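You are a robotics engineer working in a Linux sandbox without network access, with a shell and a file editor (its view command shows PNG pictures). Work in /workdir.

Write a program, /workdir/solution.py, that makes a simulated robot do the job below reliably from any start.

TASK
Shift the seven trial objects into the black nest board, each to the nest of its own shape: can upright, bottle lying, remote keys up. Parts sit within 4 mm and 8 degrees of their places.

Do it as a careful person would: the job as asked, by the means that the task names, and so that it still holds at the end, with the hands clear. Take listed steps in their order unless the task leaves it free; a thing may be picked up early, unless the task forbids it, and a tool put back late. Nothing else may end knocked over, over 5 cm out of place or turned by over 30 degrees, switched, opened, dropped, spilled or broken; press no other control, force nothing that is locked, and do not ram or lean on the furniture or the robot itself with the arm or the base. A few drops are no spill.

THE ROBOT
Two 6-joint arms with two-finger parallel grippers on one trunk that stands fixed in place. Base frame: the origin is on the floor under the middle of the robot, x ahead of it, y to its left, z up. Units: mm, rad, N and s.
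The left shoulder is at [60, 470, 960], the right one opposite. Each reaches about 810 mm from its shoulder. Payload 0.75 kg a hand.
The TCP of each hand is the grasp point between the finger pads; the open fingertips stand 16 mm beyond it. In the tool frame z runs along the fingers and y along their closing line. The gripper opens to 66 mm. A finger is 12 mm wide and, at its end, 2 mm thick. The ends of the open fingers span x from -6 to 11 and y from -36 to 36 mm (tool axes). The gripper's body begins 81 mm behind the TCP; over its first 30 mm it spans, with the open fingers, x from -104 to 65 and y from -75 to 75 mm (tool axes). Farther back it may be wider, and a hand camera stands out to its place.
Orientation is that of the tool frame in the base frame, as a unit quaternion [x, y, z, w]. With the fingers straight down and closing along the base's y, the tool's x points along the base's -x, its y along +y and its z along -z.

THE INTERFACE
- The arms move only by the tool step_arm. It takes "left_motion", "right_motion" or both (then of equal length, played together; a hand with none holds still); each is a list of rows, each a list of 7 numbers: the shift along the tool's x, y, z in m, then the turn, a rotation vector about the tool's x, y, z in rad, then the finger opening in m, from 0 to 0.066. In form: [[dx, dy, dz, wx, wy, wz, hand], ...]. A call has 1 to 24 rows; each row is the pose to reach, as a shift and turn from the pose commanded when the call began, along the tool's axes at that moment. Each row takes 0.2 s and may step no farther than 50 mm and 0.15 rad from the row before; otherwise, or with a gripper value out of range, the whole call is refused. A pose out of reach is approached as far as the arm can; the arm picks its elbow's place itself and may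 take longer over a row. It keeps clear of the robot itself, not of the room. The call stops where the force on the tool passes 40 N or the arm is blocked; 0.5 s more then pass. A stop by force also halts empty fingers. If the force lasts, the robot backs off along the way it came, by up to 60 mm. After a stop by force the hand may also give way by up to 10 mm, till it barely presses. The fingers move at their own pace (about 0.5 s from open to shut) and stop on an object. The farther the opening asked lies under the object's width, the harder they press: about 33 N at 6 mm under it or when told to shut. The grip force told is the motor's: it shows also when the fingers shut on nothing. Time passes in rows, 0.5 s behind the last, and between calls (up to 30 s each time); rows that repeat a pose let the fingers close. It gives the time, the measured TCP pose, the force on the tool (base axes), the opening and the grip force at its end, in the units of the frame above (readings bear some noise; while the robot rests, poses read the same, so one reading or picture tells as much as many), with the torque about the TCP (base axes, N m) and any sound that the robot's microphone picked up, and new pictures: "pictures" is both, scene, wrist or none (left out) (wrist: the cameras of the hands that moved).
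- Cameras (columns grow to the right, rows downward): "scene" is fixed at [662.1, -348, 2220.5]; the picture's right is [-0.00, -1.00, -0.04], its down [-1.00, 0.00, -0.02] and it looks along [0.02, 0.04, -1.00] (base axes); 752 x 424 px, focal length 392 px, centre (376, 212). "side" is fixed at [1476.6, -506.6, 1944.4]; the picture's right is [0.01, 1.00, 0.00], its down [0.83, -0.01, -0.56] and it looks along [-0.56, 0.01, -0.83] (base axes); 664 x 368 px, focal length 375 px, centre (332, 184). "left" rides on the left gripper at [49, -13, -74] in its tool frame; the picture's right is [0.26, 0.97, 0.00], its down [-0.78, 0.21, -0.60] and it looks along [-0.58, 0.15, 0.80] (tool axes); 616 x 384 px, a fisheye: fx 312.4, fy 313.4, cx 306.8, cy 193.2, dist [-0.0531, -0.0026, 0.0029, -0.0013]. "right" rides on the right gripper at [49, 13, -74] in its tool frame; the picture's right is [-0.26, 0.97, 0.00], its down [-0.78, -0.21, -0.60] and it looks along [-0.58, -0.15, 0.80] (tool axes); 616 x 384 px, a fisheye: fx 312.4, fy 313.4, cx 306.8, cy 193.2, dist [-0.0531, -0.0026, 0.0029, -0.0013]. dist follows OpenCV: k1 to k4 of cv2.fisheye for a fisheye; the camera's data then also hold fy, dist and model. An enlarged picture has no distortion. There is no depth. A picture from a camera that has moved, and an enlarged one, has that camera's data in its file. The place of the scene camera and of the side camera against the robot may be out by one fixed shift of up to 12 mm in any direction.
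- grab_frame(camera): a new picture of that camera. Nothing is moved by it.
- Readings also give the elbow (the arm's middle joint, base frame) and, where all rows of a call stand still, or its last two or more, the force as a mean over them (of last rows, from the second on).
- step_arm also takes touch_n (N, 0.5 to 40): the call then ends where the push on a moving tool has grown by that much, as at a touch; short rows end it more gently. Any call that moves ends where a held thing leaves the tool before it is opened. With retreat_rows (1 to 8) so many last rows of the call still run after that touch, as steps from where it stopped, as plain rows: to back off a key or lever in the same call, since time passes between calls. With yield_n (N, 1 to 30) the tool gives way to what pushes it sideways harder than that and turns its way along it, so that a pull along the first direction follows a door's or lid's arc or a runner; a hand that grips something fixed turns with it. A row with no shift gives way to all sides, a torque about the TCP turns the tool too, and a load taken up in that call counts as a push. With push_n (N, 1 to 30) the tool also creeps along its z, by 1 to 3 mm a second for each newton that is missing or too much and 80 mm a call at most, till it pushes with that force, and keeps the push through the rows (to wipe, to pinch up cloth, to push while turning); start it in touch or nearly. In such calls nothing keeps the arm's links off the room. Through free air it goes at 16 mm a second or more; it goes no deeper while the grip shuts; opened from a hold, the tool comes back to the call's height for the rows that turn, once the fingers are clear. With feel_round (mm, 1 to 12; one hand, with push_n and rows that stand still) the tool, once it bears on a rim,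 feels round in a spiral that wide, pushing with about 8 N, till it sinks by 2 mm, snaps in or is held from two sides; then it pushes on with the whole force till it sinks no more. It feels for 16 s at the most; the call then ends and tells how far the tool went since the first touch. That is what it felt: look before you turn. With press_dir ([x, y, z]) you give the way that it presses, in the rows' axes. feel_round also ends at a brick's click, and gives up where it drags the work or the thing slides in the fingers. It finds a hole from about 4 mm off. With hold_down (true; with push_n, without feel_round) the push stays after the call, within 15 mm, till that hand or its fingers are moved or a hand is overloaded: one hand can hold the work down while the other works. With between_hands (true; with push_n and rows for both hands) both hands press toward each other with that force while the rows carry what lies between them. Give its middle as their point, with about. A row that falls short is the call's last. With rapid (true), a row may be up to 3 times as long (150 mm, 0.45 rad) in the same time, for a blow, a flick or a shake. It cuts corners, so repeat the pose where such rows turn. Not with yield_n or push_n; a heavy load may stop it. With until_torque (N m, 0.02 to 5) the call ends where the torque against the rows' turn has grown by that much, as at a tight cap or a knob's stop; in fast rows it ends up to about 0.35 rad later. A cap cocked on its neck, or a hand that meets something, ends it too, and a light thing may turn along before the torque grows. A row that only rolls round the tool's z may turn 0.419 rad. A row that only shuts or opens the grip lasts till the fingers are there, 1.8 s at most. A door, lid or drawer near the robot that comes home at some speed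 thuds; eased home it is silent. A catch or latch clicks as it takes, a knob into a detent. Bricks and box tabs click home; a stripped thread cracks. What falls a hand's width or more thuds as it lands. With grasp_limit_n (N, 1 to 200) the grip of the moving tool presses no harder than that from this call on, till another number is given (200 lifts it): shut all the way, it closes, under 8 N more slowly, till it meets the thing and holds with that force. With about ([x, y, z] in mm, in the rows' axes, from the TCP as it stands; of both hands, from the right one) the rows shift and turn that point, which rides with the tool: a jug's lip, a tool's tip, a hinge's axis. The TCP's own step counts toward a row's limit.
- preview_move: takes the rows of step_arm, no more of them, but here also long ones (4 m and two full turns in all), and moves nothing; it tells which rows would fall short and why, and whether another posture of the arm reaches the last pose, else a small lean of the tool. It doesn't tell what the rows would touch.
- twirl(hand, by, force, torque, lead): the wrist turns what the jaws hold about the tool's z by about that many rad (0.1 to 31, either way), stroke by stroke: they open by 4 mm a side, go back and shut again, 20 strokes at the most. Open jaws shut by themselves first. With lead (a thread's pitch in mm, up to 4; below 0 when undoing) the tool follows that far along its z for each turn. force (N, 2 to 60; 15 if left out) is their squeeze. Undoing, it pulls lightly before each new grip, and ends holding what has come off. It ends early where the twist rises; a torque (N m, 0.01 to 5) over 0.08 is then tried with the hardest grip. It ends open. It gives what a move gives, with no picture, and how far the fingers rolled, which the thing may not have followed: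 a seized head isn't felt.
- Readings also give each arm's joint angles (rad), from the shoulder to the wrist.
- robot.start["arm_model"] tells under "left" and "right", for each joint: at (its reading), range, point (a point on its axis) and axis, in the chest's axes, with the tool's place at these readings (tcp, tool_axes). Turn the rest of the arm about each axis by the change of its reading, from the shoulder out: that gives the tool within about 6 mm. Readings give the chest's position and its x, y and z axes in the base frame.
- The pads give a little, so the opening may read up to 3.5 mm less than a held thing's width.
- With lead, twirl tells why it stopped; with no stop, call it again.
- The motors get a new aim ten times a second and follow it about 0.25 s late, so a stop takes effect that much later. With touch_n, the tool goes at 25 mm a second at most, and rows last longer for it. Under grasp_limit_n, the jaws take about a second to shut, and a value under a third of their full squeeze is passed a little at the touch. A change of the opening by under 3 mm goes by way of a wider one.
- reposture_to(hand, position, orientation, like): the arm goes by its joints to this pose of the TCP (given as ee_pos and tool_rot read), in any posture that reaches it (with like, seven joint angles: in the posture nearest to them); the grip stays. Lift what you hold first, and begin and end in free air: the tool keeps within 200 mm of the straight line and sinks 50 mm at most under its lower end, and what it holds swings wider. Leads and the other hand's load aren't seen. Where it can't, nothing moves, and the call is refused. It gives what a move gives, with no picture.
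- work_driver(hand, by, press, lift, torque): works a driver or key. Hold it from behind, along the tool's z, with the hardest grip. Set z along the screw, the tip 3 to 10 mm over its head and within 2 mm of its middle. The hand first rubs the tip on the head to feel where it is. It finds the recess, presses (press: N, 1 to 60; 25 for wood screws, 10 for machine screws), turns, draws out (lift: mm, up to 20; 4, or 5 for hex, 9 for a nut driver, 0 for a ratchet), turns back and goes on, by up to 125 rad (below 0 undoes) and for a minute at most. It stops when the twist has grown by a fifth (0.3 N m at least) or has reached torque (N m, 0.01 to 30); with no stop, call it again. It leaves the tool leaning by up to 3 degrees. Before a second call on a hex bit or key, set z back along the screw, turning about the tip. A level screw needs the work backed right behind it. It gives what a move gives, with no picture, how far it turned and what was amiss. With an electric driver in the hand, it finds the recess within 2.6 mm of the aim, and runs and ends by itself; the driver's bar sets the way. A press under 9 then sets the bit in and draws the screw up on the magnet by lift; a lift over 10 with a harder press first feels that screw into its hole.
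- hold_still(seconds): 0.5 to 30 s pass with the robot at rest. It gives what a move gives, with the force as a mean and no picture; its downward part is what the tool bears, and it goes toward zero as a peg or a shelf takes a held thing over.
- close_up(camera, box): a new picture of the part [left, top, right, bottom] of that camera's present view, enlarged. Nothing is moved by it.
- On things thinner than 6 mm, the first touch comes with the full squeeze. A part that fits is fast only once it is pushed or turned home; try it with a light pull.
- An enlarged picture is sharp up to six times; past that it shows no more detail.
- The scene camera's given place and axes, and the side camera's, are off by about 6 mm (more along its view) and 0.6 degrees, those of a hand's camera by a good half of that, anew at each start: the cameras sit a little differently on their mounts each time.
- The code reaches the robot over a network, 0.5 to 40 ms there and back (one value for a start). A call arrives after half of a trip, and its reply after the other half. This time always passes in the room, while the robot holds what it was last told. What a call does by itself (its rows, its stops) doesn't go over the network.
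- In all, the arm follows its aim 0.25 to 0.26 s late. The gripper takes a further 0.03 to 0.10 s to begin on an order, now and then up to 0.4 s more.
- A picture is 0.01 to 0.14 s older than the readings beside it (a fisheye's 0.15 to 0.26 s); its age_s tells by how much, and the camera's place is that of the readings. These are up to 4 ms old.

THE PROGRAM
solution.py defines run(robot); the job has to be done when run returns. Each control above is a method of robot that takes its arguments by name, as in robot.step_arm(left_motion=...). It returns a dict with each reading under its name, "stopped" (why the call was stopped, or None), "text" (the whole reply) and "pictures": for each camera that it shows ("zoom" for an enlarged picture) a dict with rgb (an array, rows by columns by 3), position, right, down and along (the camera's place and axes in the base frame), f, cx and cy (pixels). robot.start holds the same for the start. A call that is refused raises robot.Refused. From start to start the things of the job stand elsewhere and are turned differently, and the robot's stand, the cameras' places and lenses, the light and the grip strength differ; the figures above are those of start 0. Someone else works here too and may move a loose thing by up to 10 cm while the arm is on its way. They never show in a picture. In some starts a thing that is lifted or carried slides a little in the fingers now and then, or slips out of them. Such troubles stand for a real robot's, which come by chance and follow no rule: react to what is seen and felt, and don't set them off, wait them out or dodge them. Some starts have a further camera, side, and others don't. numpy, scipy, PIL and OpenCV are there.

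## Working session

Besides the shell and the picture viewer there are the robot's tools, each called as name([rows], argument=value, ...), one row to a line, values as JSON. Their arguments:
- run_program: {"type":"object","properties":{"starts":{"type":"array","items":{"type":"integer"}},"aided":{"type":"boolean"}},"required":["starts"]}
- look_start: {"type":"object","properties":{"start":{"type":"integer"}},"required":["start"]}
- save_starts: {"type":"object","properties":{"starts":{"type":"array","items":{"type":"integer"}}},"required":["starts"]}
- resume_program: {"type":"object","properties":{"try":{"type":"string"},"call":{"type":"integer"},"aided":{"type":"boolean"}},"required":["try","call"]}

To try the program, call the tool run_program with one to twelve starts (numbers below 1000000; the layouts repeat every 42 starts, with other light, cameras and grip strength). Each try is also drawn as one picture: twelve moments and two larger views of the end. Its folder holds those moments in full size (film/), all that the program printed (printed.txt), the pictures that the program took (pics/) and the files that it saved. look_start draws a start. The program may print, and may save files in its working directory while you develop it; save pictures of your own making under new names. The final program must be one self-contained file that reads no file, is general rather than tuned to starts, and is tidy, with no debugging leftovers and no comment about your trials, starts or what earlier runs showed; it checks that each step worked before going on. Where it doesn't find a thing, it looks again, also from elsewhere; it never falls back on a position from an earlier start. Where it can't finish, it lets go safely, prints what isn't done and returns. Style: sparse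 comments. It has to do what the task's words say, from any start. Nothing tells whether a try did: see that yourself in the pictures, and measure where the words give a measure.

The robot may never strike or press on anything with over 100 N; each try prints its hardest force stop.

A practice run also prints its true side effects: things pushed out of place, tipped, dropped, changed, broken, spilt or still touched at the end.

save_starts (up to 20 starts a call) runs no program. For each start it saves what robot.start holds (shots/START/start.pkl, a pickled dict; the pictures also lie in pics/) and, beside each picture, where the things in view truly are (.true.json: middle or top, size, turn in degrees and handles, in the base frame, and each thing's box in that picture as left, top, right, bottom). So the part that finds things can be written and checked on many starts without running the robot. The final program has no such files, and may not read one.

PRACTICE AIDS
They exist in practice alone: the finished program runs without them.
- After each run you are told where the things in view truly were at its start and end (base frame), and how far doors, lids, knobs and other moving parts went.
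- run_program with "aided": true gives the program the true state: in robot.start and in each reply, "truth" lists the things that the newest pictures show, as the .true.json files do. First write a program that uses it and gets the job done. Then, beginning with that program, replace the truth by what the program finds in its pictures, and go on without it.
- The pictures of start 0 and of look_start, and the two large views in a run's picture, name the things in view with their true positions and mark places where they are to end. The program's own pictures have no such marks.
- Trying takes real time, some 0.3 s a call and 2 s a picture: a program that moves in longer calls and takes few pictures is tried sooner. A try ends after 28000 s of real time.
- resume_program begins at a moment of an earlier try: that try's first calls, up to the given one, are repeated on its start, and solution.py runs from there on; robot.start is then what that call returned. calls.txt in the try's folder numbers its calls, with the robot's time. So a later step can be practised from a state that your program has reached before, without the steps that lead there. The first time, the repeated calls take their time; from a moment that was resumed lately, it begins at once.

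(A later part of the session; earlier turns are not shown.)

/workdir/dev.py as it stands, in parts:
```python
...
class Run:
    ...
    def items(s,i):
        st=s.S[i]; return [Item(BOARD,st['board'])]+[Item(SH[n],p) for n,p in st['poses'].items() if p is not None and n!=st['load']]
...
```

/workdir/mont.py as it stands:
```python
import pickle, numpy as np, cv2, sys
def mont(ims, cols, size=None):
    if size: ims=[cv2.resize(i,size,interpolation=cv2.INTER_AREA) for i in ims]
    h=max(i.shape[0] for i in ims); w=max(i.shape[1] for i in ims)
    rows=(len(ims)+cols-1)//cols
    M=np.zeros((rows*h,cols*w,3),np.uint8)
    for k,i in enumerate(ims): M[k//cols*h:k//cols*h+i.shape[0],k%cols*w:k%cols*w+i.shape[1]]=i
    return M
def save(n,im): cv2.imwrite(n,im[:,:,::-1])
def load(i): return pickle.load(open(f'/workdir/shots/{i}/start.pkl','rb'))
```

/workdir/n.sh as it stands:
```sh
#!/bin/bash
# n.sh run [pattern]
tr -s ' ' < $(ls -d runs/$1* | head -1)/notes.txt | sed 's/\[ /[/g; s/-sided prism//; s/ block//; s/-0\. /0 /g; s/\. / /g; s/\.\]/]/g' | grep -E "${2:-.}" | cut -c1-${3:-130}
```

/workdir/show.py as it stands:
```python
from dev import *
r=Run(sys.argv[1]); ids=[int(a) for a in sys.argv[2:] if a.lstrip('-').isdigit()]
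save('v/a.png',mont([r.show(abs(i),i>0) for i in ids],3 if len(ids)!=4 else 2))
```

```bash
cd /workdir && cat > t6.py <<'E'
from dev import *
for d in ('014_start2','014_start5','014_start36'):
    r=Run(d); print(d); prev=None
    for i,(n,k,rep) in enumerate(r.L):
        if isinstance(rep,dict) and rep.get('truth'):
            for t in rep['truth']:
                if 'bottle' in t['name']:
                    s={k:v for k,v in t.items() if k not in('box','name')}
                    if (s['centre'],s['yaw'])!=prev: print(i,s)
                    prev=(s['centre'],s['yaw'])
E
python3 t6.py | cut -c1-220; python3 show.py 014_start2 -157 260 157 -260
```

```text
014_start2
0 {'centre': [375.0, 142.0, 768.0], 'size': [36.0, 36.0, 115.0], 'yaw': 178.0, 'tilt': 90, 'foot_top_z': [750.0, 786.0]}
117 {'centre': [374.0, 142.0, 768.0], 'size': [36.0, 36.0, 115.0], 'yaw': -134.0, 'tilt': 90, 'foot_top_z': [749.0, 786.0]}
118 {'centre': [373.0, 142.0, 790.0], 'size': [36.0, 36.0, 115.0], 'yaw': -170.0, 'tilt': 91, 'foot_top_z': [771.0, 808.0]}
120 {'centre': [373.0, 143.0, 792.0], 'size': [36.0, 36.0, 115.0], 'yaw': -177.0, 'tilt': 91, 'foot_top_z': [773.0, 811.0]}
121 {'centre': [342.0, -2.0, 787.0], 'size': [36.0, 36.0, 115.0], 'yaw': 95.0, 'tilt': 90, 'foot_top_z': [768.0, 805.0]}
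122 {'centre': [345.0, -3.0, 787.0], 'size': [36.0, 36.0, 115.0], 'yaw': -17.0, 'tilt': 90, 'foot_top_z': [769.0, 805.0]}
124 {'centre': [342.0, -2.0, 774.0], 'size': [36.0, 36.0, 115.0], 'yaw': -23.0, 'tilt': 90, 'foot_top_z': [756.0, 792.0]}
126 {'centre': [343.0, -4.0, 770.0], 'size': [36.0, 36.0, 115.0], 'yaw': -93.0, 'tilt': 90, 'foot_top_z': [752.0, 789.0]}
127 {'centre': [343.0, -4.0, 768.0], 'size': [36.0, 36.0, 115.0], 'yaw': -113.0, 'tilt': 90, 'foot_top_z': [750.0, 786.0]}
128 {'centre': [343.0, -4.0, 768.0], 'size': [36.0, 36.0, 115.0], 'yaw': 128.0, 'tilt': 90, 'foot_top_z': [750.0, 786.0]}
142 {'centre': [343.0, -4.0, 768.0], 'size': [36.0, 36.0, 115.0], 'yaw': -162.0, 'tilt': 90, 'foot_top_z': [750.0, 786.0]}
143 {'centre': [342.0, -7.0, 787.0], 'size': [36.0, 36.0, 115.0], 'yaw': -126.0, 'tilt': 90, 'foot_top_z': [768.0, 805.0]}
145 {'centre': [341.0, -8.0, 795.0], 'size': [36.0, 36.0, 115.0], 'yaw': -129.0, 'tilt': 90, 'foot_top_z': [776.0, 814.0]}
146 {'centre': [432.0, -147.0, 799.0], 'size': [36.0, 36.0, 115.0], 'yaw': -177.0, 'tilt': 90, 'foot_top_z': [781.0, 817.0]}
147 {'centre': [432.0, -147.0, 802.0], 'size': [36.0, 36.0, 115.0], 'yaw': 150.0, 'tilt': 90, 'foot_top_z': [783.0, 820.0]}
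149 {'centre': [432.0, -143.0, 793.0], 'size': [36.0, 36.0, 115.0], 'yaw': 104.0, 'tilt': 91, 'foot_top_z': [775.0, 812.0]}
151 {'centre': [432.0, -145.0, 787.0], 'size': [36.0, 36.0, 115.0], 'yaw': 128.0, 'tilt': 91, 'foot_top_z': [768.0, 806.0]}
152 {'centre': [432.0, -145.0, 778.0], 'size': [36.0, 36.0, 115.0], 'yaw': 128.0, 'tilt': 91, 'foot_top_z': [760.0, 797.0]}
153 {'centre': [432.0, -144.0, 774.0], 'size': [36.0, 36.0, 115.0], 'yaw': 127.0, 'tilt': 90, 'foot_top_z': [756.0, 793.0]}
155 {'centre': [432.0, -144.0, 774.0], 'size': [36.0, 36.0, 115.0], 'yaw': 96.0, 'tilt': 90, 'foot_top_z': [756.0, 792.0]}
014_start5
0 {'centre': [403.0, 142.0, 768.0], 'size': [36.0, 36.0, 115.0], 'yaw': -179.0, 'tilt': 90, 'foot_top_z': [750.0, 786.0]}
136 {'centre': [403.0, 141.0, 768.0], 'size': [36.0, 36.0, 115.0], 'yaw': -120.0, 'tilt': 90, 'foot_top_z': [750.0, 786.0]}
137 {'centre': [401.0, 144.0, 788.0], 'size': [36.0, 36.0, 115.0], 'yaw': 148.0, 'tilt': 91, 'foot_top_z': [769.0, 807.0]}
139 {'centre': [344.0, 22.0, 786.0], 'size': [36.0, 36.0, 115.0], 'yaw': 33.0, 'tilt': 91, 'foot_top_z': [767.0, 805.0]}
140 {'centre': [346.0, 22.0, 787.0], 'size': [36.0, 36.0, 115.0], 'yaw': 27.0, 'tilt': 91, 'foot_top_z': [768.0, 807.0]}
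142 {'centre': [348.0, 20.0, 775.0], 'size': [36.0, 36.0, 115.0], 'yaw': -2.0, 'tilt': 90, 'foot_top_z': [756.0, 793.0]}
144 {'centre': [347.0, 21.0, 769.0], 'size': [36.0, 36.0, 115.0], 'yaw': 11.0, 'tilt': 90, 'foot_top_z': [751.0, 788.0]}
145 {'centre': [347.0, 20.0, 768.0], 'size': [36.0, 36.0, 115.0], 'yaw': 10.0, 'tilt': 90, 'foot_top_z': [749.0, 787.0]}
146 {'centre': [347.0, 20.0, 768.0], 'size': [36.0, 36.0, 115.0], 'yaw': 80.0, 'tilt': 90, 'foot_top_z': [750.0, 786.0]}
160 {'centre': [347.0, 21.0, 768.0], 'size': [36.0, 36.0, 115.0], 'yaw': 91.0, 'tilt': 90, 'foot_top_z': [750.0, 786.0]}
161 {'centre': [346.0, 18.0, 787.0], 'size': [36.0, 36.0, 115.0], 'yaw': -139.0, 'tilt': 89, 'foot_top_z': [768.0, 805.0]}
163 {'centre': [347.0, 19.0, 793.0], 'size': [36.0, 36.0, 115.0], 'yaw': -141.0, 'tilt': 90, 'foot_top_z': [774.0, 812.0]}
164 {'centre': [481.0, -145.0, 788.0], 'size': [36.0, 36.0, 115.0], 'yaw': 149.0, 'tilt': 91, 'foot_top_z': [769.0, 808.0]}
165 {'centre': [480.0, -146.0, 791.0], 'size': [36.0, 36.0, 115.0], 'yaw': 147.0, 'tilt': 91, 'foot_top_z': [772.0, 811.0]}
167 {'centre': [483.0, -143.0, 789.0], 'size': [36.0, 36.0, 115.0], 'yaw': 110.0, 'tilt': 93, 'foot_top_z': [768.0, 810.0]}
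169 {'centre': [482.0, -143.0, 784.0], 'size': [36.0, 36.0, 115.0], 'yaw': 106.0, 'tilt': 92, 'foot_top_z': [764.0, 805.0]}
170 {'centre': [483.0, -142.0, 778.0], 'size': [36.0, 36.0, 115.0], 'yaw': 102.0, 'tilt': 92, 'foot_top_z': [758.0, 799.0]}
171 {'centre': [483.0, -144.0, 776.0], 'size': [36.0, 36.0, 115.0], 'yaw': 99.0, 'tilt': 92, 'foot_top_z': [755.0, 796.0]}
173 {'centre': [483.0, -144.0, 774.0], 'size': [36.0, 36.0, 115.0], 'yaw': 96.0, 'tilt': 90, 'foot_top_z': [756.0, 792.0]}
014_start36
0 {'centre': [420.0, 85.0, 768.0], 'size': [36.0, 36.0, 115.0], 'yaw': -173.0, 'tilt': 90, 'foot_top_z': [750.0, 786.0]}
146 {'centre': [420.0, 85.0, 768.0], 'size': [36.0, 36.0, 115.0], 'yaw': 177.0, 'tilt': 90, 'foot_top_z': [750.0, 786.0]}
147 {'centre': [419.0, 86.0, 790.0], 'size': [36.0, 36.0, 115.0], 'yaw': 142.0, 'tilt': 90, 'foot_top_z': [772.0, 809.0]}
149 {'centre': [347.0, -6.0, 785.0], 'size': [36.0, 36.0, 115.0], 'yaw': 121.0, 'tilt': 90, 'foot_top_z': [767.0, 804.0]}
150 {'centre': [347.0, -8.0, 785.0], 'size': [36.0, 36.0, 115.0], 'yaw': -171.0, 'tilt': 90, 'foot_top_z': [767.0, 803.0]}
152 {'centre': [345.0, -7.0, 772.0], 'size': [36.0, 36.0, 115.0], 'yaw': -134.0, 'tilt': 90, 'foot_top_z': [754.0, 790.0]}
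154 {'centre': [348.0, -8.0, 771.0], 'size': [36.0, 36.0, 115.0], 'yaw': -87.0, 'tilt': 89, 'foot_top_z': [753.0, 790.0]}
155 {'centre': [348.0, -8.0, 769.0], 'size': [36.0, 36.0, 115.0], 'yaw': -83.0, 'tilt': 89, 'foot_top_z': [751.0, 788.0]}
156 {'centre': [348.0, -8.0, 768.0], 'size': [36.0, 36.0, 115.0], 'yaw': 88.0, 'tilt': 90, 'foot_top_z': [750.0, 786.0]}
170 {'centre': [348.0, -8.0, 768.0], 'size': [36.0, 36.0, 115.0], 'yaw': 16.0, 'tilt': 90, 'foot_top_z': [750.0, 786.0]}
171 {'centre': [346.0, -10.0, 788.0], 'size': [36.0, 36.0, 115.0], 'yaw': -73.0, 'tilt': 90, 'foot_top_z': [770.0, 807.0]}
173 {'centre': [346.0, -11.0, 815.0], 'size': [36.0, 36.0, 115.0], 'yaw': -75.0, 'tilt': 90, 'foot_top_z': [796.0, 833.0]}
174 {'centre': [481.0, -198.0, 810.0], 'size': [36.0, 36.0, 115.0], 'yaw': 161.0, 'tilt': 90, 'foot_top_z': [791.0, 829.0]}
175 {'centre': [480.0, -197.0, 802.0], 'size': [36.0, 36.0, 115.0], 'yaw': 169.0, 'tilt': 90, 'foot_top_z': [783.0, 820.0]}
177 {'centre': [483.0, -194.0, 789.0], 'size': [36.0, 36.0, 115.0], 'yaw': 117.0, 'tilt': 91, 'foot_top_z': [770.0, 808.0]}
179 {'centre': [483.0, -195.0, 786.0], 'size': [36.0, 36.0, 115.0], 'yaw': 118.0, 'tilt': 91, 'foot_top_z': [767.0, 805.0]}
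180 {'centre': [483.0, -194.0, 780.0], 'size': [36.0, 36.0, 115.0], 'yaw': 116.0, 'tilt': 91, 'foot_top_z': [761.0, 799.0]}
181 {'centre': [483.0, -194.0, 774.0], 'size': [36.0, 36.0, 115.0], 'yaw': 115.0, 'tilt': 91, 'foot_top_z': [755.0, 793.0]}
183 {'centre': [482.0, -194.0, 774.0], 'size': [36.0, 36.0, 115.0], 'yaw': 96.0, 'tilt': 90, 'foot_top_z': [756.0, 792.0]}
```

View /workdir/v/a.png

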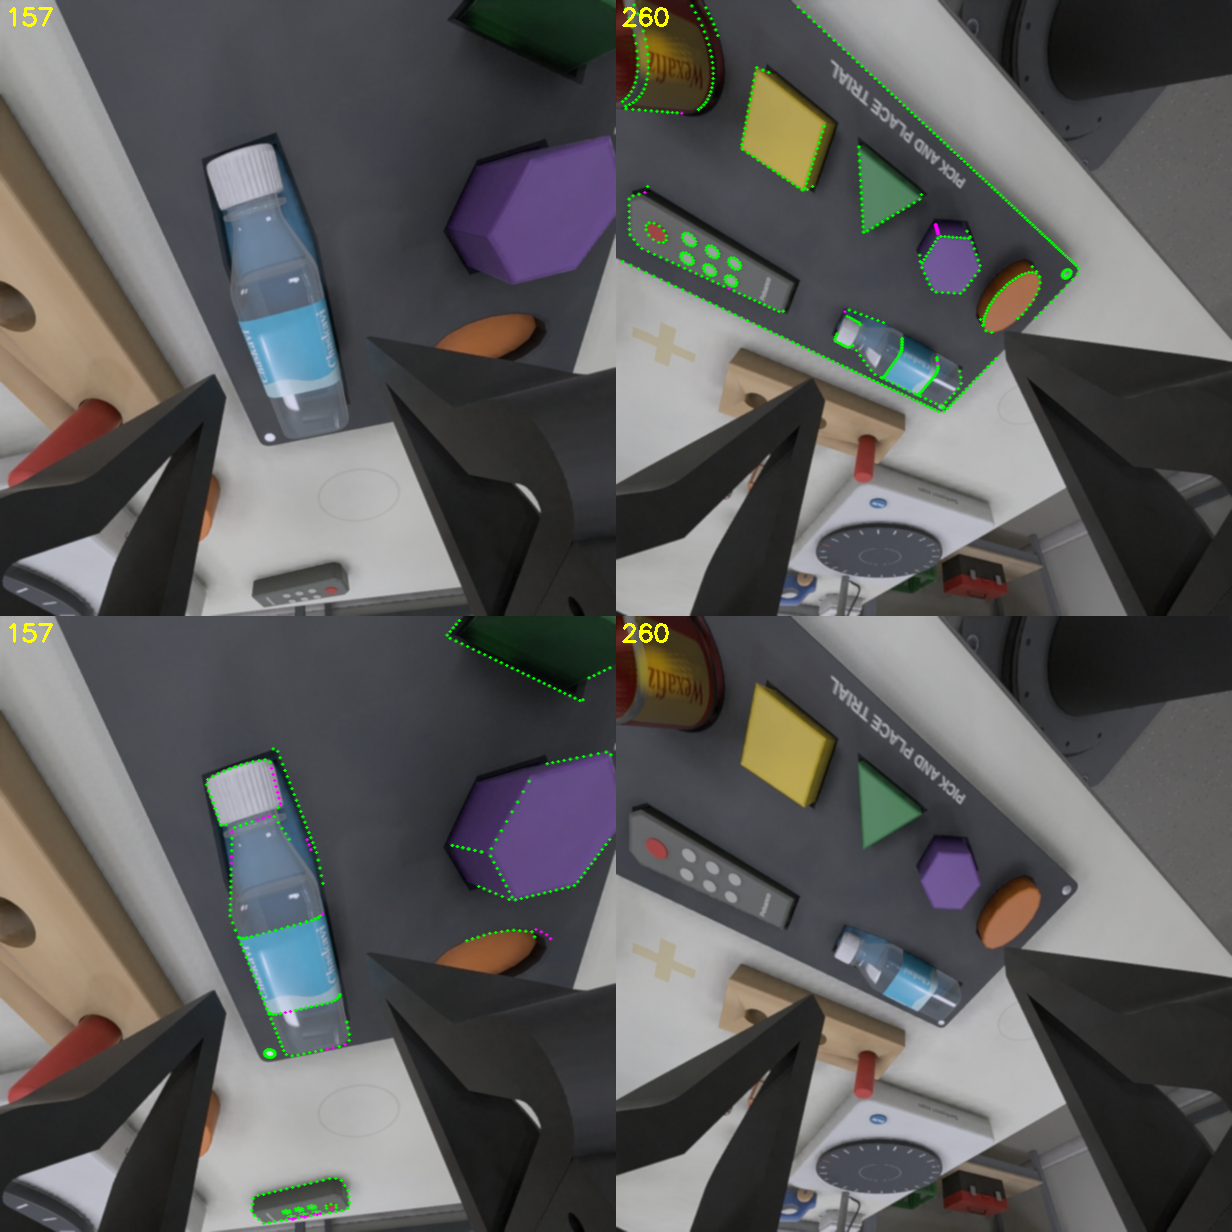

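run_program(starts=[42,46,49,55,62,64], aided=true)

```text
start 42: the program ran to its end; ended at 556 s after 306 calls; force stops 0; side effects: none; picture: runs/015_start42/film.png
truly, at the start (base frame, mm): mini can middle [405.0, 109.0, 794.0], turned 170.0 degrees; mini bottle middle [380.0, 186.0, 768.0], turned -177.0 degrees; mini remote middle [515.0, 195.0, 759.0], turned -169.0 degrees; wooden cube middle [430.0, 37.0, 767.0], turned -152.0 degrees; three-sided prism middle [493.0, 3.0, 768.0], turned 168.0 degrees; six-sided prism middle [363.0, 27.0, 771.0], turned -10.0 degrees; oval block middle [574.0, 30.0, 765.0], turned -76.0 degrees; wooden peg middle [593.0, -70.0, 793.0], turned -90.0 degrees; peg board middle [595.0, -130.0, 764.0], turned -88.0 degrees; wooden peg middle [660.0, -128.0, 785.0], turned -90.0 degrees; wooden peg middle [667.0, -188.0, 785.0], turned -90.0 degrees; turntable run button middle [688.0, -5.0, 790.0], slid to -0.0 (shut 0.0, open 2.0); tennis ball middle [597.0, -342.0, 787.0], turned -89.0 degrees
truly, at the end (base frame, mm): mini can middle [385.0, -287.0, 800.0], turned -59.0 degrees; mini bottle middle [480.0, -94.0, 774.0], turned 96.0 degrees; mini remote middle [482.0, -245.0, 765.0], turned -90.0 degrees; wooden cube middle [388.0, -223.0, 773.0], turned 90.0 degrees; three-sided prism middle [380.0, -161.0, 774.0], turned 30.0 degrees; six-sided prism middle [387.0, -110.0, 777.0], turned -30.0 degrees; oval block middle [388.0, -53.0, 771.0], turned 90.0 degrees
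truly, parts that move: turntable run button slides from 0 (shut) to 2 (open) mm: -0 at the start, -0 to -0 on the way, -0 at the end; turntable platter turns from 0 (shut) to 360 (open) degrees: 0 at the start, 0 to 0 on the way, 0 at the end
All seven objects are in their nests.

start 46: the program ran to its end; ended at 438 s after 245 calls; force stops 0; side effects: none; picture: runs/015_start46/film.png
truly, at the start (base frame, mm): mini can middle [331.0, 3.0, 794.0], turned -3.0 degrees; mini bottle middle [413.0, 100.0, 768.0], turned -170.0 degrees; mini remote middle [552.0, 54.0, 759.0], turned -94.0 degrees; wooden cube middle [509.0, -58.0, 767.0], turned -163.0 degrees; three-sided prism middle [410.0, -19.0, 768.0], turned -87.0 degrees; six-sided prism middle [417.0, -84.0, 771.0], turned -102.0 degrees; oval block middle [615.0, 91.0, 765.0], turned -34.0 degrees; wooden peg middle [593.0, -170.0, 793.0], turned -90.0 degrees; peg board middle [595.0, -230.0, 764.0], turned -88.0 degrees; wooden peg middle [660.0, -228.0, 785.0], turned -90.0 degrees; turntable run button middle [688.0, -105.0, 790.0], slid to -0.0 (shut 0.0, open 2.0)
truly, at the end (base frame, mm): mini can middle [390.0, -387.0, 800.0], turned -49.0 degrees; mini bottle middle [482.0, -195.0, 774.0], turned 96.0 degrees; mini remote middle [481.0, -345.0, 765.0], turned -90.0 degrees; wooden cube middle [389.0, -323.0, 773.0], turned 61.0 degrees; three-sided prism middle [387.0, -266.0, 774.0], turned -90.0 degrees; six-sided prism middle [388.0, -209.0, 777.0], turned -89.0 degrees; oval block middle [389.0, -152.0, 771.0], turned -91.0 degrees
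truly, parts that move: turntable run button slides from 0 (shut) to 2 (open) mm: -0 at the start, -0 to -0 on the way, -0 at the end; turntable platter turns from 0 (shut) to 360 (open) degrees: 0 at the start, 0 to 0 on the way, 0 at the end
All seven objects are in their nests.

start 49: the program ran to its end; ended at 564 s after 309 calls; force stops 0; side effects: none; picture: runs/015_start49/film.png
truly, at the start (base frame, mm): mini can middle [409.0, 100.0, 794.0], turned 23.0 degrees; mini bottle middle [401.0, 206.0, 768.0], turned -163.0 degrees; mini remote middle [530.0, 195.0, 759.0], turned -174.0 degrees; wooden cube middle [545.0, 63.0, 767.0], turned 177.0 degrees; three-sided prism middle [492.0, 101.0, 768.0], turned -87.0 degrees; six-sided prism middle [412.0, 5.0, 771.0], turned 96.0 degrees; oval block middle [586.0, 126.0, 765.0], turned -71.0 degrees; wooden peg middle [593.0, -70.0, 793.0], turned -90.0 degrees; peg board middle [595.0, -130.0, 764.0], turned -88.0 degrees
truly, at the end (base frame, mm): mini can middle [388.0, -285.0, 800.0], turned 156.0 degrees; mini bottle middle [482.0, -94.0, 774.0], turned 96.0 degrees; mini remote middle [481.0, -245.0, 765.0], turned -90.0 degrees; wooden cube middle [387.0, -223.0, 773.0], turned -57.0 degrees; three-sided prism middle [387.0, -167.0, 774.0], turned -90.0 degrees; six-sided prism middle [389.0, -109.0, 777.0], turned 90.0 degrees; oval block middle [388.0, -52.0, 771.0], turned -88.0 degrees
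truly, parts that move: turntable run button slides from 0 (shut) to 2 (open) mm: -0 at the start, -0 to -0 on the way, -0 at the end; turntable platter turns from 0 (shut) to 360 (open) degrees: 0 at the start, 0 to 0 on the way, 0 at the end
All seven objects are in their nests.

start 55: the program ran to its end; ended at 454 s after 239 calls; force stops 0; side effects: none; picture: runs/015_start55/film.png
truly, at the start (base frame, mm): mini can middle [361.0, 167.0, 794.0], turned 101.0 degrees; mini bottle middle [333.0, 258.0, 768.0], turned 172.0 degrees; mini remote middle [502.0, 237.0, 759.0], turned -154.0 degrees; wooden cube middle [408.0, 92.0, 767.0], turned -50.0 degrees; three-sided prism middle [512.0, 63.0, 768.0], turned -22.0 degrees; six-sided prism middle [295.0, 65.0, 771.0], turned -60.0 degrees; oval block middle [543.0, 152.0, 765.0], turned -34.0 degrees; wooden peg middle [543.0, -20.0, 793.0], turned -90.0 degrees; peg board middle [545.0, -80.0, 764.0], turned -88.0 degrees; wooden peg middle [610.0, -78.0, 785.0], turned -90.0 degrees; wooden peg middle [617.0, -138.0, 785.0], turned -90.0 degrees; tennis ball middle [606.0, -248.0, 787.0], turned -73.0 degrees; turntable run button middle [638.0, 45.0, 790.0], slid to -0.0 (shut 0.0, open 2.0); small grey tray middle [606.0, -248.0, 761.0], turned -73.0 degrees; letter block middle [705.0, -95.0, 767.0], turned -78.0 degrees
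truly, at the end (base frame, mm): mini can middle [339.0, -238.0, 800.0], turned -83.0 degrees; mini bottle middle [433.0, -44.0, 774.0], turned 97.0 degrees; mini remote middle [432.0, -196.0, 765.0], turned -90.0 degrees; wooden cube middle [337.0, -173.0, 773.0], turned 90.0 degrees; three-sided prism middle [338.0, -115.0, 774.0], turned -90.0 degrees; six-sided prism middle [337.0, -60.0, 777.0], turned -90.0 degrees; oval block middle [338.0, -2.0, 771.0], turned -90.0 degrees
truly, parts that move: turntable run button slides from 0 (shut) to 2 (open) mm: -0 at the start, -0 to -0 on the way, -0 at the end; turntable platter turns from 0 (shut) to 360 (open) degrees: 0 at the start, 0 to 0 on the way, 0 at the end
All seven objects are in their nests.

start 62: the program ran to its end; ended at 707 s after 343 calls; force stops 0; side effects: none; picture: runs/015_start62/film.png
truly, at the start (base frame, mm): mini can middle [454.0, 106.0, 794.0], turned -91.0 degrees; mini bottle middle [385.0, 200.0, 768.0], turned 171.0 degrees; mini remote middle [551.0, 139.0, 759.0], turned 0.0 degrees; wooden cube middle [441.0, 45.0, 767.0], turned -8.0 degrees; three-sided prism middle [529.0, 42.0, 768.0], turned -134.0 degrees; six-sided prism middle [320.0, 29.0, 771.0], turned 104.0 degrees; oval block middle [354.0, 119.0, 765.0], turned -44.0 degrees; wooden peg middle [593.0, -70.0, 793.0], turned -90.0 degrees; peg board middle [595.0, -130.0, 764.0], turned -88.0 degrees; wooden peg middle [660.0, -128.0, 785.0], turned -90.0 degrees; tennis ball middle [584.0, -322.0, 787.0], turned -73.0 degrees; wooden peg middle [667.0, -188.0, 785.0], turned -90.0 degrees; small grey tray middle [584.0, -322.0, 761.0], turned -73.0 degrees; turntable run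 button middle [688.0, -5.0, 790.0], slid to -0.0 (shut 0.0, open 2.0)
truly, at the end (base frame, mm): mini can middle [388.0, -286.0, 800.0], turned 74.0 degrees; mini bottle middle [483.0, -95.0, 774.0], turned 97.0 degrees; mini remote middle [345.0, 24.0, 766.0], turned -118.0 degrees; wooden cube middle [388.0, -223.0, 773.0], turned -90.0 degrees; three-sided prism middle [415.0, 19.0, 759.0], turned -179.0 degrees; six-sided prism middle [389.0, -109.0, 777.0], turned 90.0 degrees; oval block middle [389.0, -53.0, 771.0], turned -89.0 degrees
truly, parts that move: turntable run button slides from 0 (shut) to 2 (open) mm: -0 at the start, -0 to -0 on the way, -0 at the end; turntable platter turns from 0 (shut) to 360 (open) degrees: 0 at the start, 0 to 0 on the way, 0 at the end
Not in their nests: remote, three-sided prism

start 64: the program ran to its end; ended at 1664 s after 735 calls; force stops 0; side effects: none; picture: runs/015_start64/film.png
truly, at the start (base frame, mm): mini can middle [377.0, 46.0, 794.0], turned -26.0 degrees; mini bottle middle [385.0, 165.0, 768.0], turned 178.0 degrees; mini remote middle [532.0, 151.0, 759.0], turned 123.0 degrees; wooden cube middle [436.0, -41.0, 767.0], turned 57.0 degrees; three-sided prism middle [515.0, 49.0, 768.0], turned -157.0 degrees; six-sided prism middle [367.0, -45.0, 771.0], turned 92.0 degrees; oval block middle [563.0, -30.0, 765.0], turned 160.0 degrees; wooden peg middle [593.0, -120.0, 793.0], turned -90.0 degrees; peg board middle [595.0, -180.0, 764.0], turned -88.0 degrees; wooden peg middle [660.0, -178.0, 785.0], turned -90.0 degrees; tennis ball middle [596.0, -362.0, 787.0], turned -103.0 degrees; turntable run button middle [688.0, -55.0, 790.0], slid to -0.0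 (shut 0.0, open 2.0)
truly, at the end (base frame, mm): mini can middle [390.0, -334.0, 800.0], turned 110.0 degrees; mini bottle middle [482.0, -145.0, 774.0], turned 97.0 degrees; mini remote middle [482.0, -295.0, 765.0], turned -91.0 degrees; wooden cube middle [388.0, -271.0, 773.0], turned -90.0 degrees; three-sided prism middle [373.0, -32.0, 768.0], turned -163.0 degrees; six-sided prism middle [389.0, -161.0, 777.0], turned 89.0 degrees; oval block middle [563.0, -30.0, 765.0], turned 160.0 degrees; tennis ball middle [596.0, -362.0, 787.0], turned -103.0 degrees
truly, parts that move: turntable run button slides from 0 (shut) to 2 (open) mm: -0 at the start, -0 to -0 on the way, -0 at the end; turntable platter turns from 0 (shut) to 360 (open) degrees: 0 at the start, 0 to 0 on the way, 0 at the end
Not in their nests: bottle, remote, cube, three-sided prism, six-sided prism, oval block
```

```bash
cd /workdir && ./n.sh 015_start62 'PLAN|HELD|MISS|TROUBLE|found|not loc|bottom|missing|Error|cpu'
```

```text
 4 found can 0.64 [21.2 276.8 44 ] [0 0 1] True
 4 found bottle 0.95 [-47.2 371.3 17.6] [0 0 1] True
 4 found remote 1.00 [119.6 309.6 9.4] [0 0 1] True
 4 found cube 1.00 [9.2 215.4 17 ] [-1 0 -0] True
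 4 found three 0.91 [92.6 216.4 18 ] [0 0 1] True
 4 found six 0.88 [-112.8 200 21 ] [0 0 1] True
 4 found oval 1.00 [-78.6 289.8 15 ] [0 0 1] True
 4 missing []
 4 PLAN can right 3.04 True [36 -0]
 18 HELD can 153 0.76 [0.6 0 -0.9 0.3 -0.6 -0.3] 48.80
 29 bottom [-0.3 0.5 0.6 0 0.1 0 ] 0.00
 32 found cube 0.84 [-43.5 -56.3 17 ] [-1 0 -0] True
 33 found cube 1.00 [9.1 215.7 17 ] [-1 0 0] True
 33 PLAN six right 0.10 True [-6 -0]
 43 HELD six 82 0.95 [-1 -0.2 0.5 -0.3 -0.5 0 ] 33.50
 53 bottom [0.8 0.6 0 0 -0.2 -0.1] 0.00
 57 PLAN oval left 2.07 True [24 0]
 73 HELD oval 53 1.00 [1.1 -0.1 0.2 0.1 1 -0.2] 26.50
 77 found cube 0.90 [10.1 216.1 17 ] [0 0 1] True
 77 MISS
 79 HELD oval 53 1.00 [0 0 -0.1 0.1 0.2 -0.1] 26.50
 88 bottom [0.4 0.1 3.6 0.1 0.1 0.1] 4.77
 92 PLAN cube right 1.49 True [24 0.4]
105 HELD cube 49 1.00 [1 -0.1 -0.1 0 0.2 0 ] 33.10
116 bottom [-1.2 -0.2 0.2 -0.2 0.4 -0.2] 0.00
120 PLAN bottle left 3.91 False [0 0]
132 HELD bottle 145 0.87 [-0.1 -0.2 0 1.9 -0.3 -0.1] 35.30
144 PLAN bottle right 0.77 True [12 0]
157 HELD bottle 152 0.90 [0.9 -0.1 -1.9 0.7 -0.2 0.2] 35.10
168 bottom [0.9 0.2 0.5 0.3 -0.2 -0.2] 0.00
172 PLAN remote left 4.13 False [-12 -0.2]
185 HELD remote 181 0.98 [0.6 -0.2 -1.6 0.7 0.3 -0.3] 31.80
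196 found remote 1.00 [-87.8 194.8 16.5] [0 0.5 0.9] False
197 PLAN three left 4.70 False [18 0.2]
200 found three 0.96 [92 213.5 19.7] [0.1 -0.2 1 ] False
200 PLAN three left 4.88 False [-17.6 -11.2]
206 PLAN three left 4.67 False [18 0.5]
218 HELD three 77 0.97 [1.3 0.5 -0.1 1.7 3.5 0.7] 33.80
231 found three 0.95 [-18.2 197 17.9] [0.1 0.1 1 ] False
232 PLAN three right 0.83 True [11.9 -7.1]
245 HELD three 45 0.98 [-0.6 -0.8 2.3 -2 1.1 -0.1] 34.40
247 TROUBLE stopped in row 1 (right hand): the held thing left the tool; the commanded pose is now the measured one
250 found three 0.94 [-12.3 189.5 11.8] [-0.5 0.9 0 ] True
252 missing []
261 found can 0.81 [-47.8 -117.2 50.1] [-0.1 0 1 ] False
261 missing []
261 PLAN can right 0.03 True [0 -0.5]
272 found three 0.94 [-11.5 188.8 11.7] [-0.5 0.9 0 ] True
272 found six 1.00 [-44.5 60.2 21 ] [0 0 1] True
272 found oval 0.80 [-43.8 118 15 ] [0 0 1] True
276 found can 0.81 [-47.9 -117.2 51.1] [-0.1 0 1 ] False
276 found cube 1.00 [-42.4 -49.3 17 ] [0 0 1] True
278 found bottle 0.95 [50.6 75.3 24.9] [0 -0.1 1 ] False
278 found remote 0.94 [-87.7 195 15.2] [0 0.5 0.9] False
278 missing []
278 PLAN can right 0.03 True [0 -0.5]
281 PLAN six right 0.00 True [0 -0]
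284 found cube 1.00 [-42.7 -54.4 17 ] [0 0 1] True
284 PLAN six right 0.00 True [0 -0]
289 found six 0.94 [-43.9 60 26.6] [0 0 1] False
289 PLAN oval right 0.74 True [0 0]
295 found oval 1.00 [-42.7 117.6 20 ] [0 0 1] False
295 PLAN cube right 0.81 True [6 0]
299 found cube 1.00 [-44.8 -52.9 22.2] [-1 0.1 0 ] False
299 PLAN bottle right 0.62 True [-6 3.6]
302 PLAN cube right 8.07 True [-48 0.2]
314 HELD cube 59 0.86 [-0.7 0.1 -0.6 0.1 4.1 0.2] 32.90
326 bottom [1 0.2 3.2 0.2 -0.2 -0.1] 3.71
338 missing []
cpu 217
```

```bash
cd /workdir && ./n.sh 015_start64 'PLAN|HELD|MISS|TROUBLE|found|not loc|bottom|missing|Error|cpu' | head -120
```

```text
 4 found can 0.78 [-55.3 266.4 43.8] [0 0 1] True
 4 found bottle 0.90 [-47.5 385.4 17.4] [0 0 1] True
 4 found remote 1.00 [99.2 371.9 9.3] [0 0 1] True
 4 found cube 1.00 [4.5 178.8 16.9] [-1 0 0] True
 4 found three 0.96 [81 274.7 17.8] [0 0 1] True
 4 found six 0.97 [-64.9 175.5 20.9] [0 0 1] True
 4 found oval 0.96 [131.5 189.7 14.9] [0 0 1] True
 4 missing []
 4 PLAN can right 0.79 True [12 0]
 18 HELD can 171 0.81 [0.2 0 -1.1 -0.3 0 -0.3] 48.90
 29 bottom [0 -0.6 -1.2 0.1 -0.5 -0.3] 0.00
 33 PLAN six right 0.00 True [0 0]
 43 HELD six 75 0.89 [-0.1 -0.2 0.6 0 -0.1 -0.6] 33.60
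 53 bottom [0.1 -1 0.2 -0.1 0 0.1] 0.00
 57 PLAN bottle left 3.24 False [0 0]
 72 HELD bottle 142 0.84 [0 -0.1 -0.1 1.4 -0.3 -0.2] 35.10
 83 PLAN bottle right 0.22 True [-6 -0]
 96 HELD bottle 202 0.46 [-0.5 0 -0.5 1.1 1.4 0.8] 34.90
 98 TROUBLE stopped in row 10 (right hand): the held thing left the tool; the commanded pose is now the measured one
104 found bottle 0.96 [-34.6 189.4 24.9] [0.1 0 1 ] False
104 missing []
104 PLAN bottle right 1.83 True [6 2]
115 HELD bottle 122 0.96 [-0.1 0.4 -0.1 -1.3 0.2 0.3] 34.80
125 bottom [0 0.1 0.8 0 -0.1 -0.1] 0.00
129 PLAN three left 3.74 False [-12 0]
135 found cube 0.90 [7.5 178 16.9] [0 0 1] True
135 PLAN cube right 0.98 True [-6 -0]
148 HELD cube 63 0.98 [-1.5 0 -0.3 -0.5 -1.9 -0.2] 32.70
159 bottom [0.7 0.6 0.7 0.3 0 -0.2] 0.00
163 PLAN remote left 3.75 False [-6 -0.1]
176 HELD remote 183 0.97 [0.1 -0.1 0.8 0 -0.1 0.2] 31.30
188 PLAN remote right 0.65 True [0 0]
201 HELD remote 177 0.99 [-0.3 0.2 0 -1 0.2 0.3] 31.30
212 not located right [(12, np.float64(1.0)), (0, np.float64(0.0)), (0, np.float64(0.0)), (25, np.float64(1.0)), (0, np.float64(0.
212 bottom [1 -0.8 5 0.1 -0.2 -0.3] 5.39
216 PLAN three left 3.75 False [-12 -0.2]
229 HELD three 68 0.97 [-0.1 0 1.7 -0.4 3 -0.3] 33.80
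241 PLAN three right 0.04 True [0 0]
249 TROUBLE the three is not where it was
252 found three 0.98 [-60.8 193.9 17.9] [0 0 1] True
253 missing []
253 PLAN three right 0.04 True [0 0]
259 TROUBLE the three is not where it was
262 found three 0.98 [-60.8 193.9 17.9] [0 0 1] True
263 missing []
263 PLAN three right 0.04 True [0 0]
269 TROUBLE the three is not where it was
273 found three 0.98 [-60.9 194 17.9] [0 0 1] True
273 found six 0.83 [-46.8 60.3 21 ] [0 0 1] True
273 found oval 1.00 [131.7 189.7 14.9] [0 0 1] True
276 found can 0.79 [-46.8 -115.1 48.8] [0 0 1] False
276 found remote 1.00 [56.4 -73.9 9.6] [0 0 1] True
276 found cube 1.00 [-40.7 -49 17 ] [-1 0 -0] True
278 found bottle 0.96 [49.9 75.4 24.3] [0 -0.1 1 ] False
278 missing []
278 PLAN can right 0.04 True [0 -1.5]
281 PLAN six right 0.00 True [0 0]
291 HELD six 72 0.99 [2 -0.3 -5.6 -0.2 -0.3 -2.5] 34.00
300 bottom [0.3 -0.8 0.2 -0.2 0.2 0 ] 0.00
304 PLAN three right 0.04 True [0 0]
309 TROUBLE the three is not where it was
312 found three 0.98 [-60.9 194 17.9] [0 0 1] True
315 found remote 1.00 [53.1 -74.7 9.6] [0 0 1] True
315 found cube 1.00 [-43.7 -49.9 17.1] [0 0 1] True
315 missing []
315 PLAN three right 0.04 True [0 0]
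320 TROUBLE the three is not where it was
323 found three 0.98 [-60.9 194 17.9] [0 0 1] True
326 found remote 1.00 [53 -74.7 9.6] [0 0 1] True
326 found cube 1.00 [-43.7 -49.8 17.1] [-1 0 -0] True
326 missing []
326 PLAN three right 0.04 True [0 0]
331 TROUBLE the three is not where it was
335 found cube 0.76 [-46.1 -50.6 17 ] [-1 0 0] True
335 found three 0.98 [-60.8 194 17.9] [0 0 1] True
335 found six 0.93 [-45.8 60.8 21 ] [0 0 1] True
335 found oval 0.96 [131.7 189.6 14.9] [0 0 1] True
338 found can 0.77 [-46.8 -115.5 48.3] [0 0 1] False
338 found bottle 0.79 [53.1 71.9 30.1] [0 0.4 0.9] False
338 found remote 1.00 [56.4 -73.9 9.6] [0 0 1] True
338 missing []
338 PLAN can right 0.00 True [0 0.2]
348 HELD can 205 0.75 [-0.2 0 -1.1 0 -0.2 0.4] 49.00
357 bottom [0.3 0.8 0.9 0.1 0 -0.1] 0.00
361 PLAN three right 0.04 True [0 0]
364 found three 0.92 [-60.6 193.7 26.7] [0 0.3 1 ] False
364 PLAN three right 0.18 True [-6 0.5]
367 found three 0.75 [-60 194.3 17.8] [0 0 1] True
367 PLAN three right 0.04 True [0 -0]
372 TROUBLE the three is not where it was
375 found three 0.98 [-60.8 194 17.9] [0 0 1] True
375 found six 0.93 [-45.8 60.8 21 ] [0 0 1] True
378 found remote 1.00 [53 -74.6 9.6] [0 0 1] True
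378 missing []
378 PLAN three right 0.04 True [0 0]
383 TROUBLE the three is not where it was
386 found three 0.98 [-60.8 194 17.9] [0 0 1] True
386 found six 0.93 [-45.8 60.8 21 ] [0 0 1] True
389 found bottle 0.95 [50 75.3 24.5] [0 -0.1 1 ] False
389 found remote 1.00 [52.6 -78.2 9.6] [0 0 1] True
389 missing []
389 PLAN three right 0.04 True [0 -0]
392 TROUBLE the three is not where it was
396 found cube 0.76 [-46 -50.6 17 ] [-1 0 0] True
396 found three 0.98 [-60.8 194 17.9] [0 0 1] True
396 found six 0.93 [-45.8 60.8 21 ] [0 0 1] True
396 found oval 0.96 [131.7 189.7 14.9] [0 0 1] True
399 found can 0.76 [-47.9 -116.2 51.6] [-0.1 0 1 ] False
399 found remote 1.00 [56.3 -73.9 9.6] [0 0 1] True
401 found bottle 0.95 [50 75.3 24.7] [0 0 1] False
401 missing []
401 PLAN can right 0.20 True [6 0.1]
404 PLAN three right 0.04 True [0 0]
409 TROUBLE the three is not where it was
412 found three 0.98 [-60.8 194 17.9] [0 0 1] True
412 found six 0.93 [-45.8 60.8 21 ] [0 0 1] True
415 found remote 1.00 [53 -74.8 9.6] [0 0 1] True
415 missing []
415 PLAN three right 0.04 True [0 0]
420 TROUBLE the three is not where it was
```

```bash
cd /workdir && ./n.sh 015_start64 . 170 | awk '$1>=229 && $1<=262' ; python3 show.py 015_start64 240 246 249 257 259 -259
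```

```text
229 HELD three 68 0.97 [-0.1 0 1.7 -0.4 3 -0.3] 33.80
233 held three 67 0.99 [-0.1 0 0.1 0 0.2 0.1] 33.80
233 located left False [-0.4 -0.9 1.2 0 -0.1 0 ] boa 72/0.97 bot 47/0.94
234 aim 7.00 [0.4 0.6 0.8 -0.1 0.1 0.1]
235 held three 65 0.98 [-0.1 0 0.1 0 0 -0.1] 33.80
235 located left False [-0.4 0 0 0 0 0 ] boa 62/0.94 bot 46/0.93
236 aim 3.00 [0 0.7 -0.1 0.1 0.1 0.2]
237 down 0.50 [-0.2 0.8 0.2 0 0.1 0.1]
240 located left False [-0.4 0.6 -0.2 0.1 0.1 0 ] boa 112/1.00 bot 70/0.91 thr 76/0.86
240 sits three [-9.5 190.1 -5.9] 46.54
241 PLAN three right 0.04 True [0 0]
247 located right False [1.4 0.4 -0.1 0.2 -0.3 -0.1] boa 176/1.00 thr 65/0.72 six 47/1.00 ova 56/0.96
247 sits three [-9.2 190.4 -5.9] 46.55
249 located right False [-0.4 0 -0.4 -0.1 0 0 ] boa 176/0.99 thr 77/0.69 six 16/1.00 ova 59/0.98
249 TROUBLE the three is not where it was
252 found three 0.98 [-60.8 193.9 17.9] [0 0 1] True
253 missing []
253 PLAN three right 0.04 True [0 0]
257 located right False [0 0.2 0.6 0 0 0 ] boa 167/0.99 thr 64/0.73 six 50/1.00 ova 56/0.96
257 sits three [-9 190.4 -6 ] 46.68
259 located right False [0.7 -0.4 0.1 0 0 -0.1] boa 169/0.99 thr 77/0.70 six 16/1.00 ova 59/0.98
259 TROUBLE the three is not where it was
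262 found three 0.98 [-60.8 193.9 17.9] [0 0 1] TrueTraceback (most recent call last):
  File "/workdir/show.py", line 3, in <module>
    save('v/a.png',mont([r.show(abs(i),i>0) for i in ids],3 if len(ids)!=4 else 2))
                         ~~~~~~^^^^^^^^^^^^
  File "/workdir/dev.py", line 39, in show
    p=s.pic(i); im=p['rgb'].copy()
  File "/workdir/dev.py", line 29, in pic
    p=s.L[i][2]['pictures'][cam]; return dict(p,rgb=cv2.imdecode(p['rgb'],1))
      ~~~~~~~~~~~~~~~~~~~~~^^^^^
KeyError: 'zoom'
```

View /workdir/v/a.png

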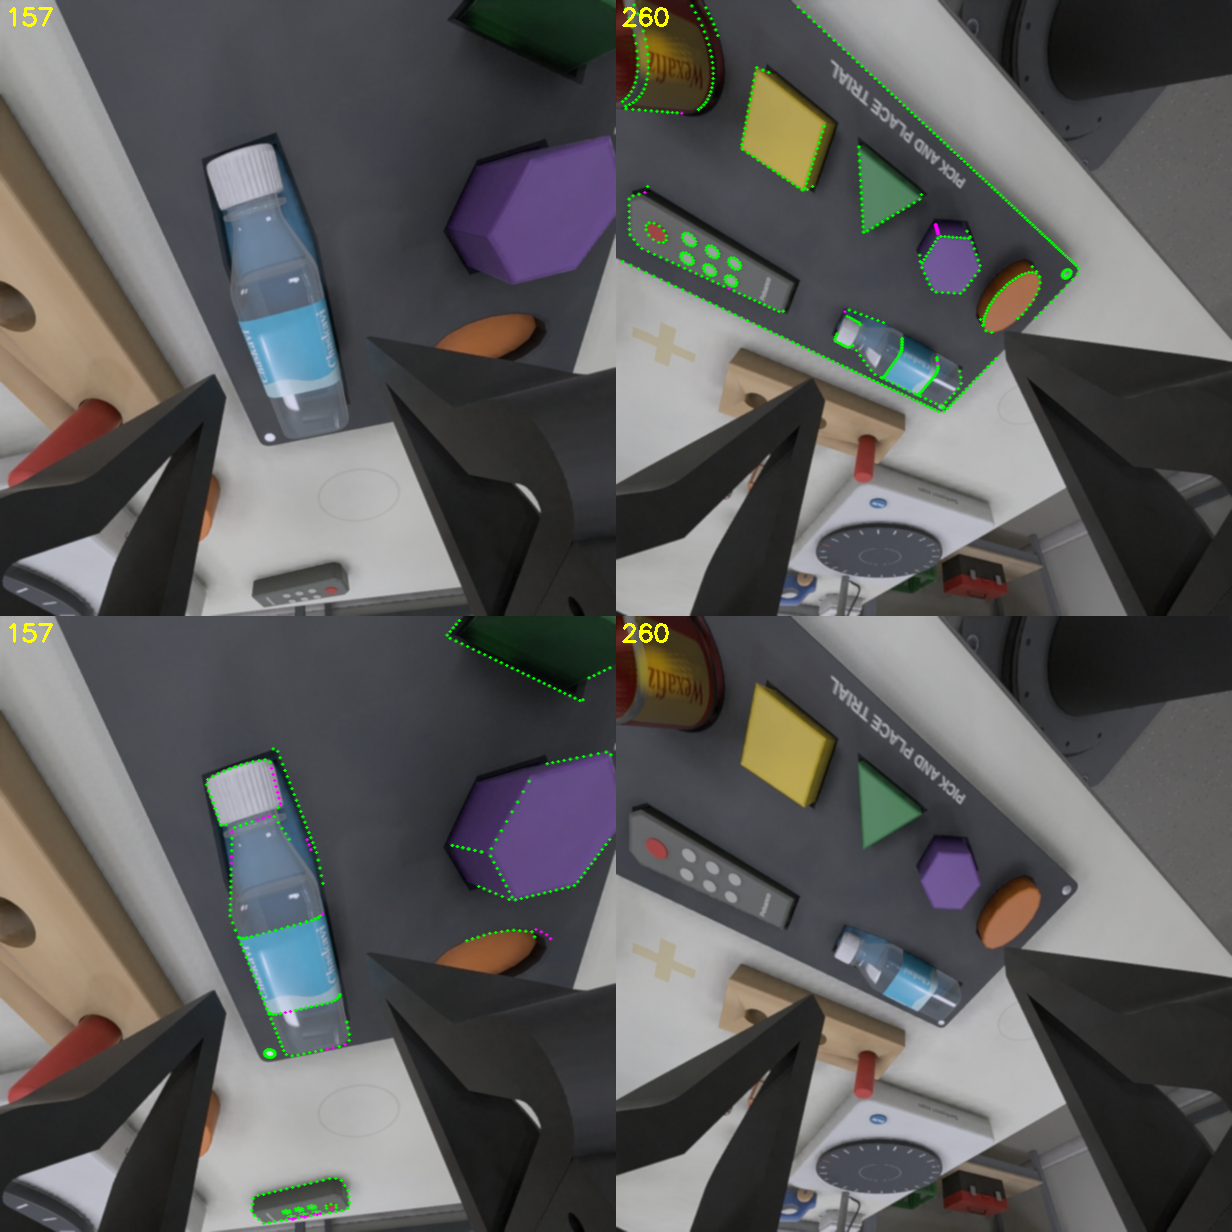

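```bash
cd /workdir && python3 show.py 015_start64 247 249 -249 -96 && python3 -c "
from PIL import Image; im=Image.open('v/a.png'); print(im.size)"
```

```text
(1232, 1232)
```

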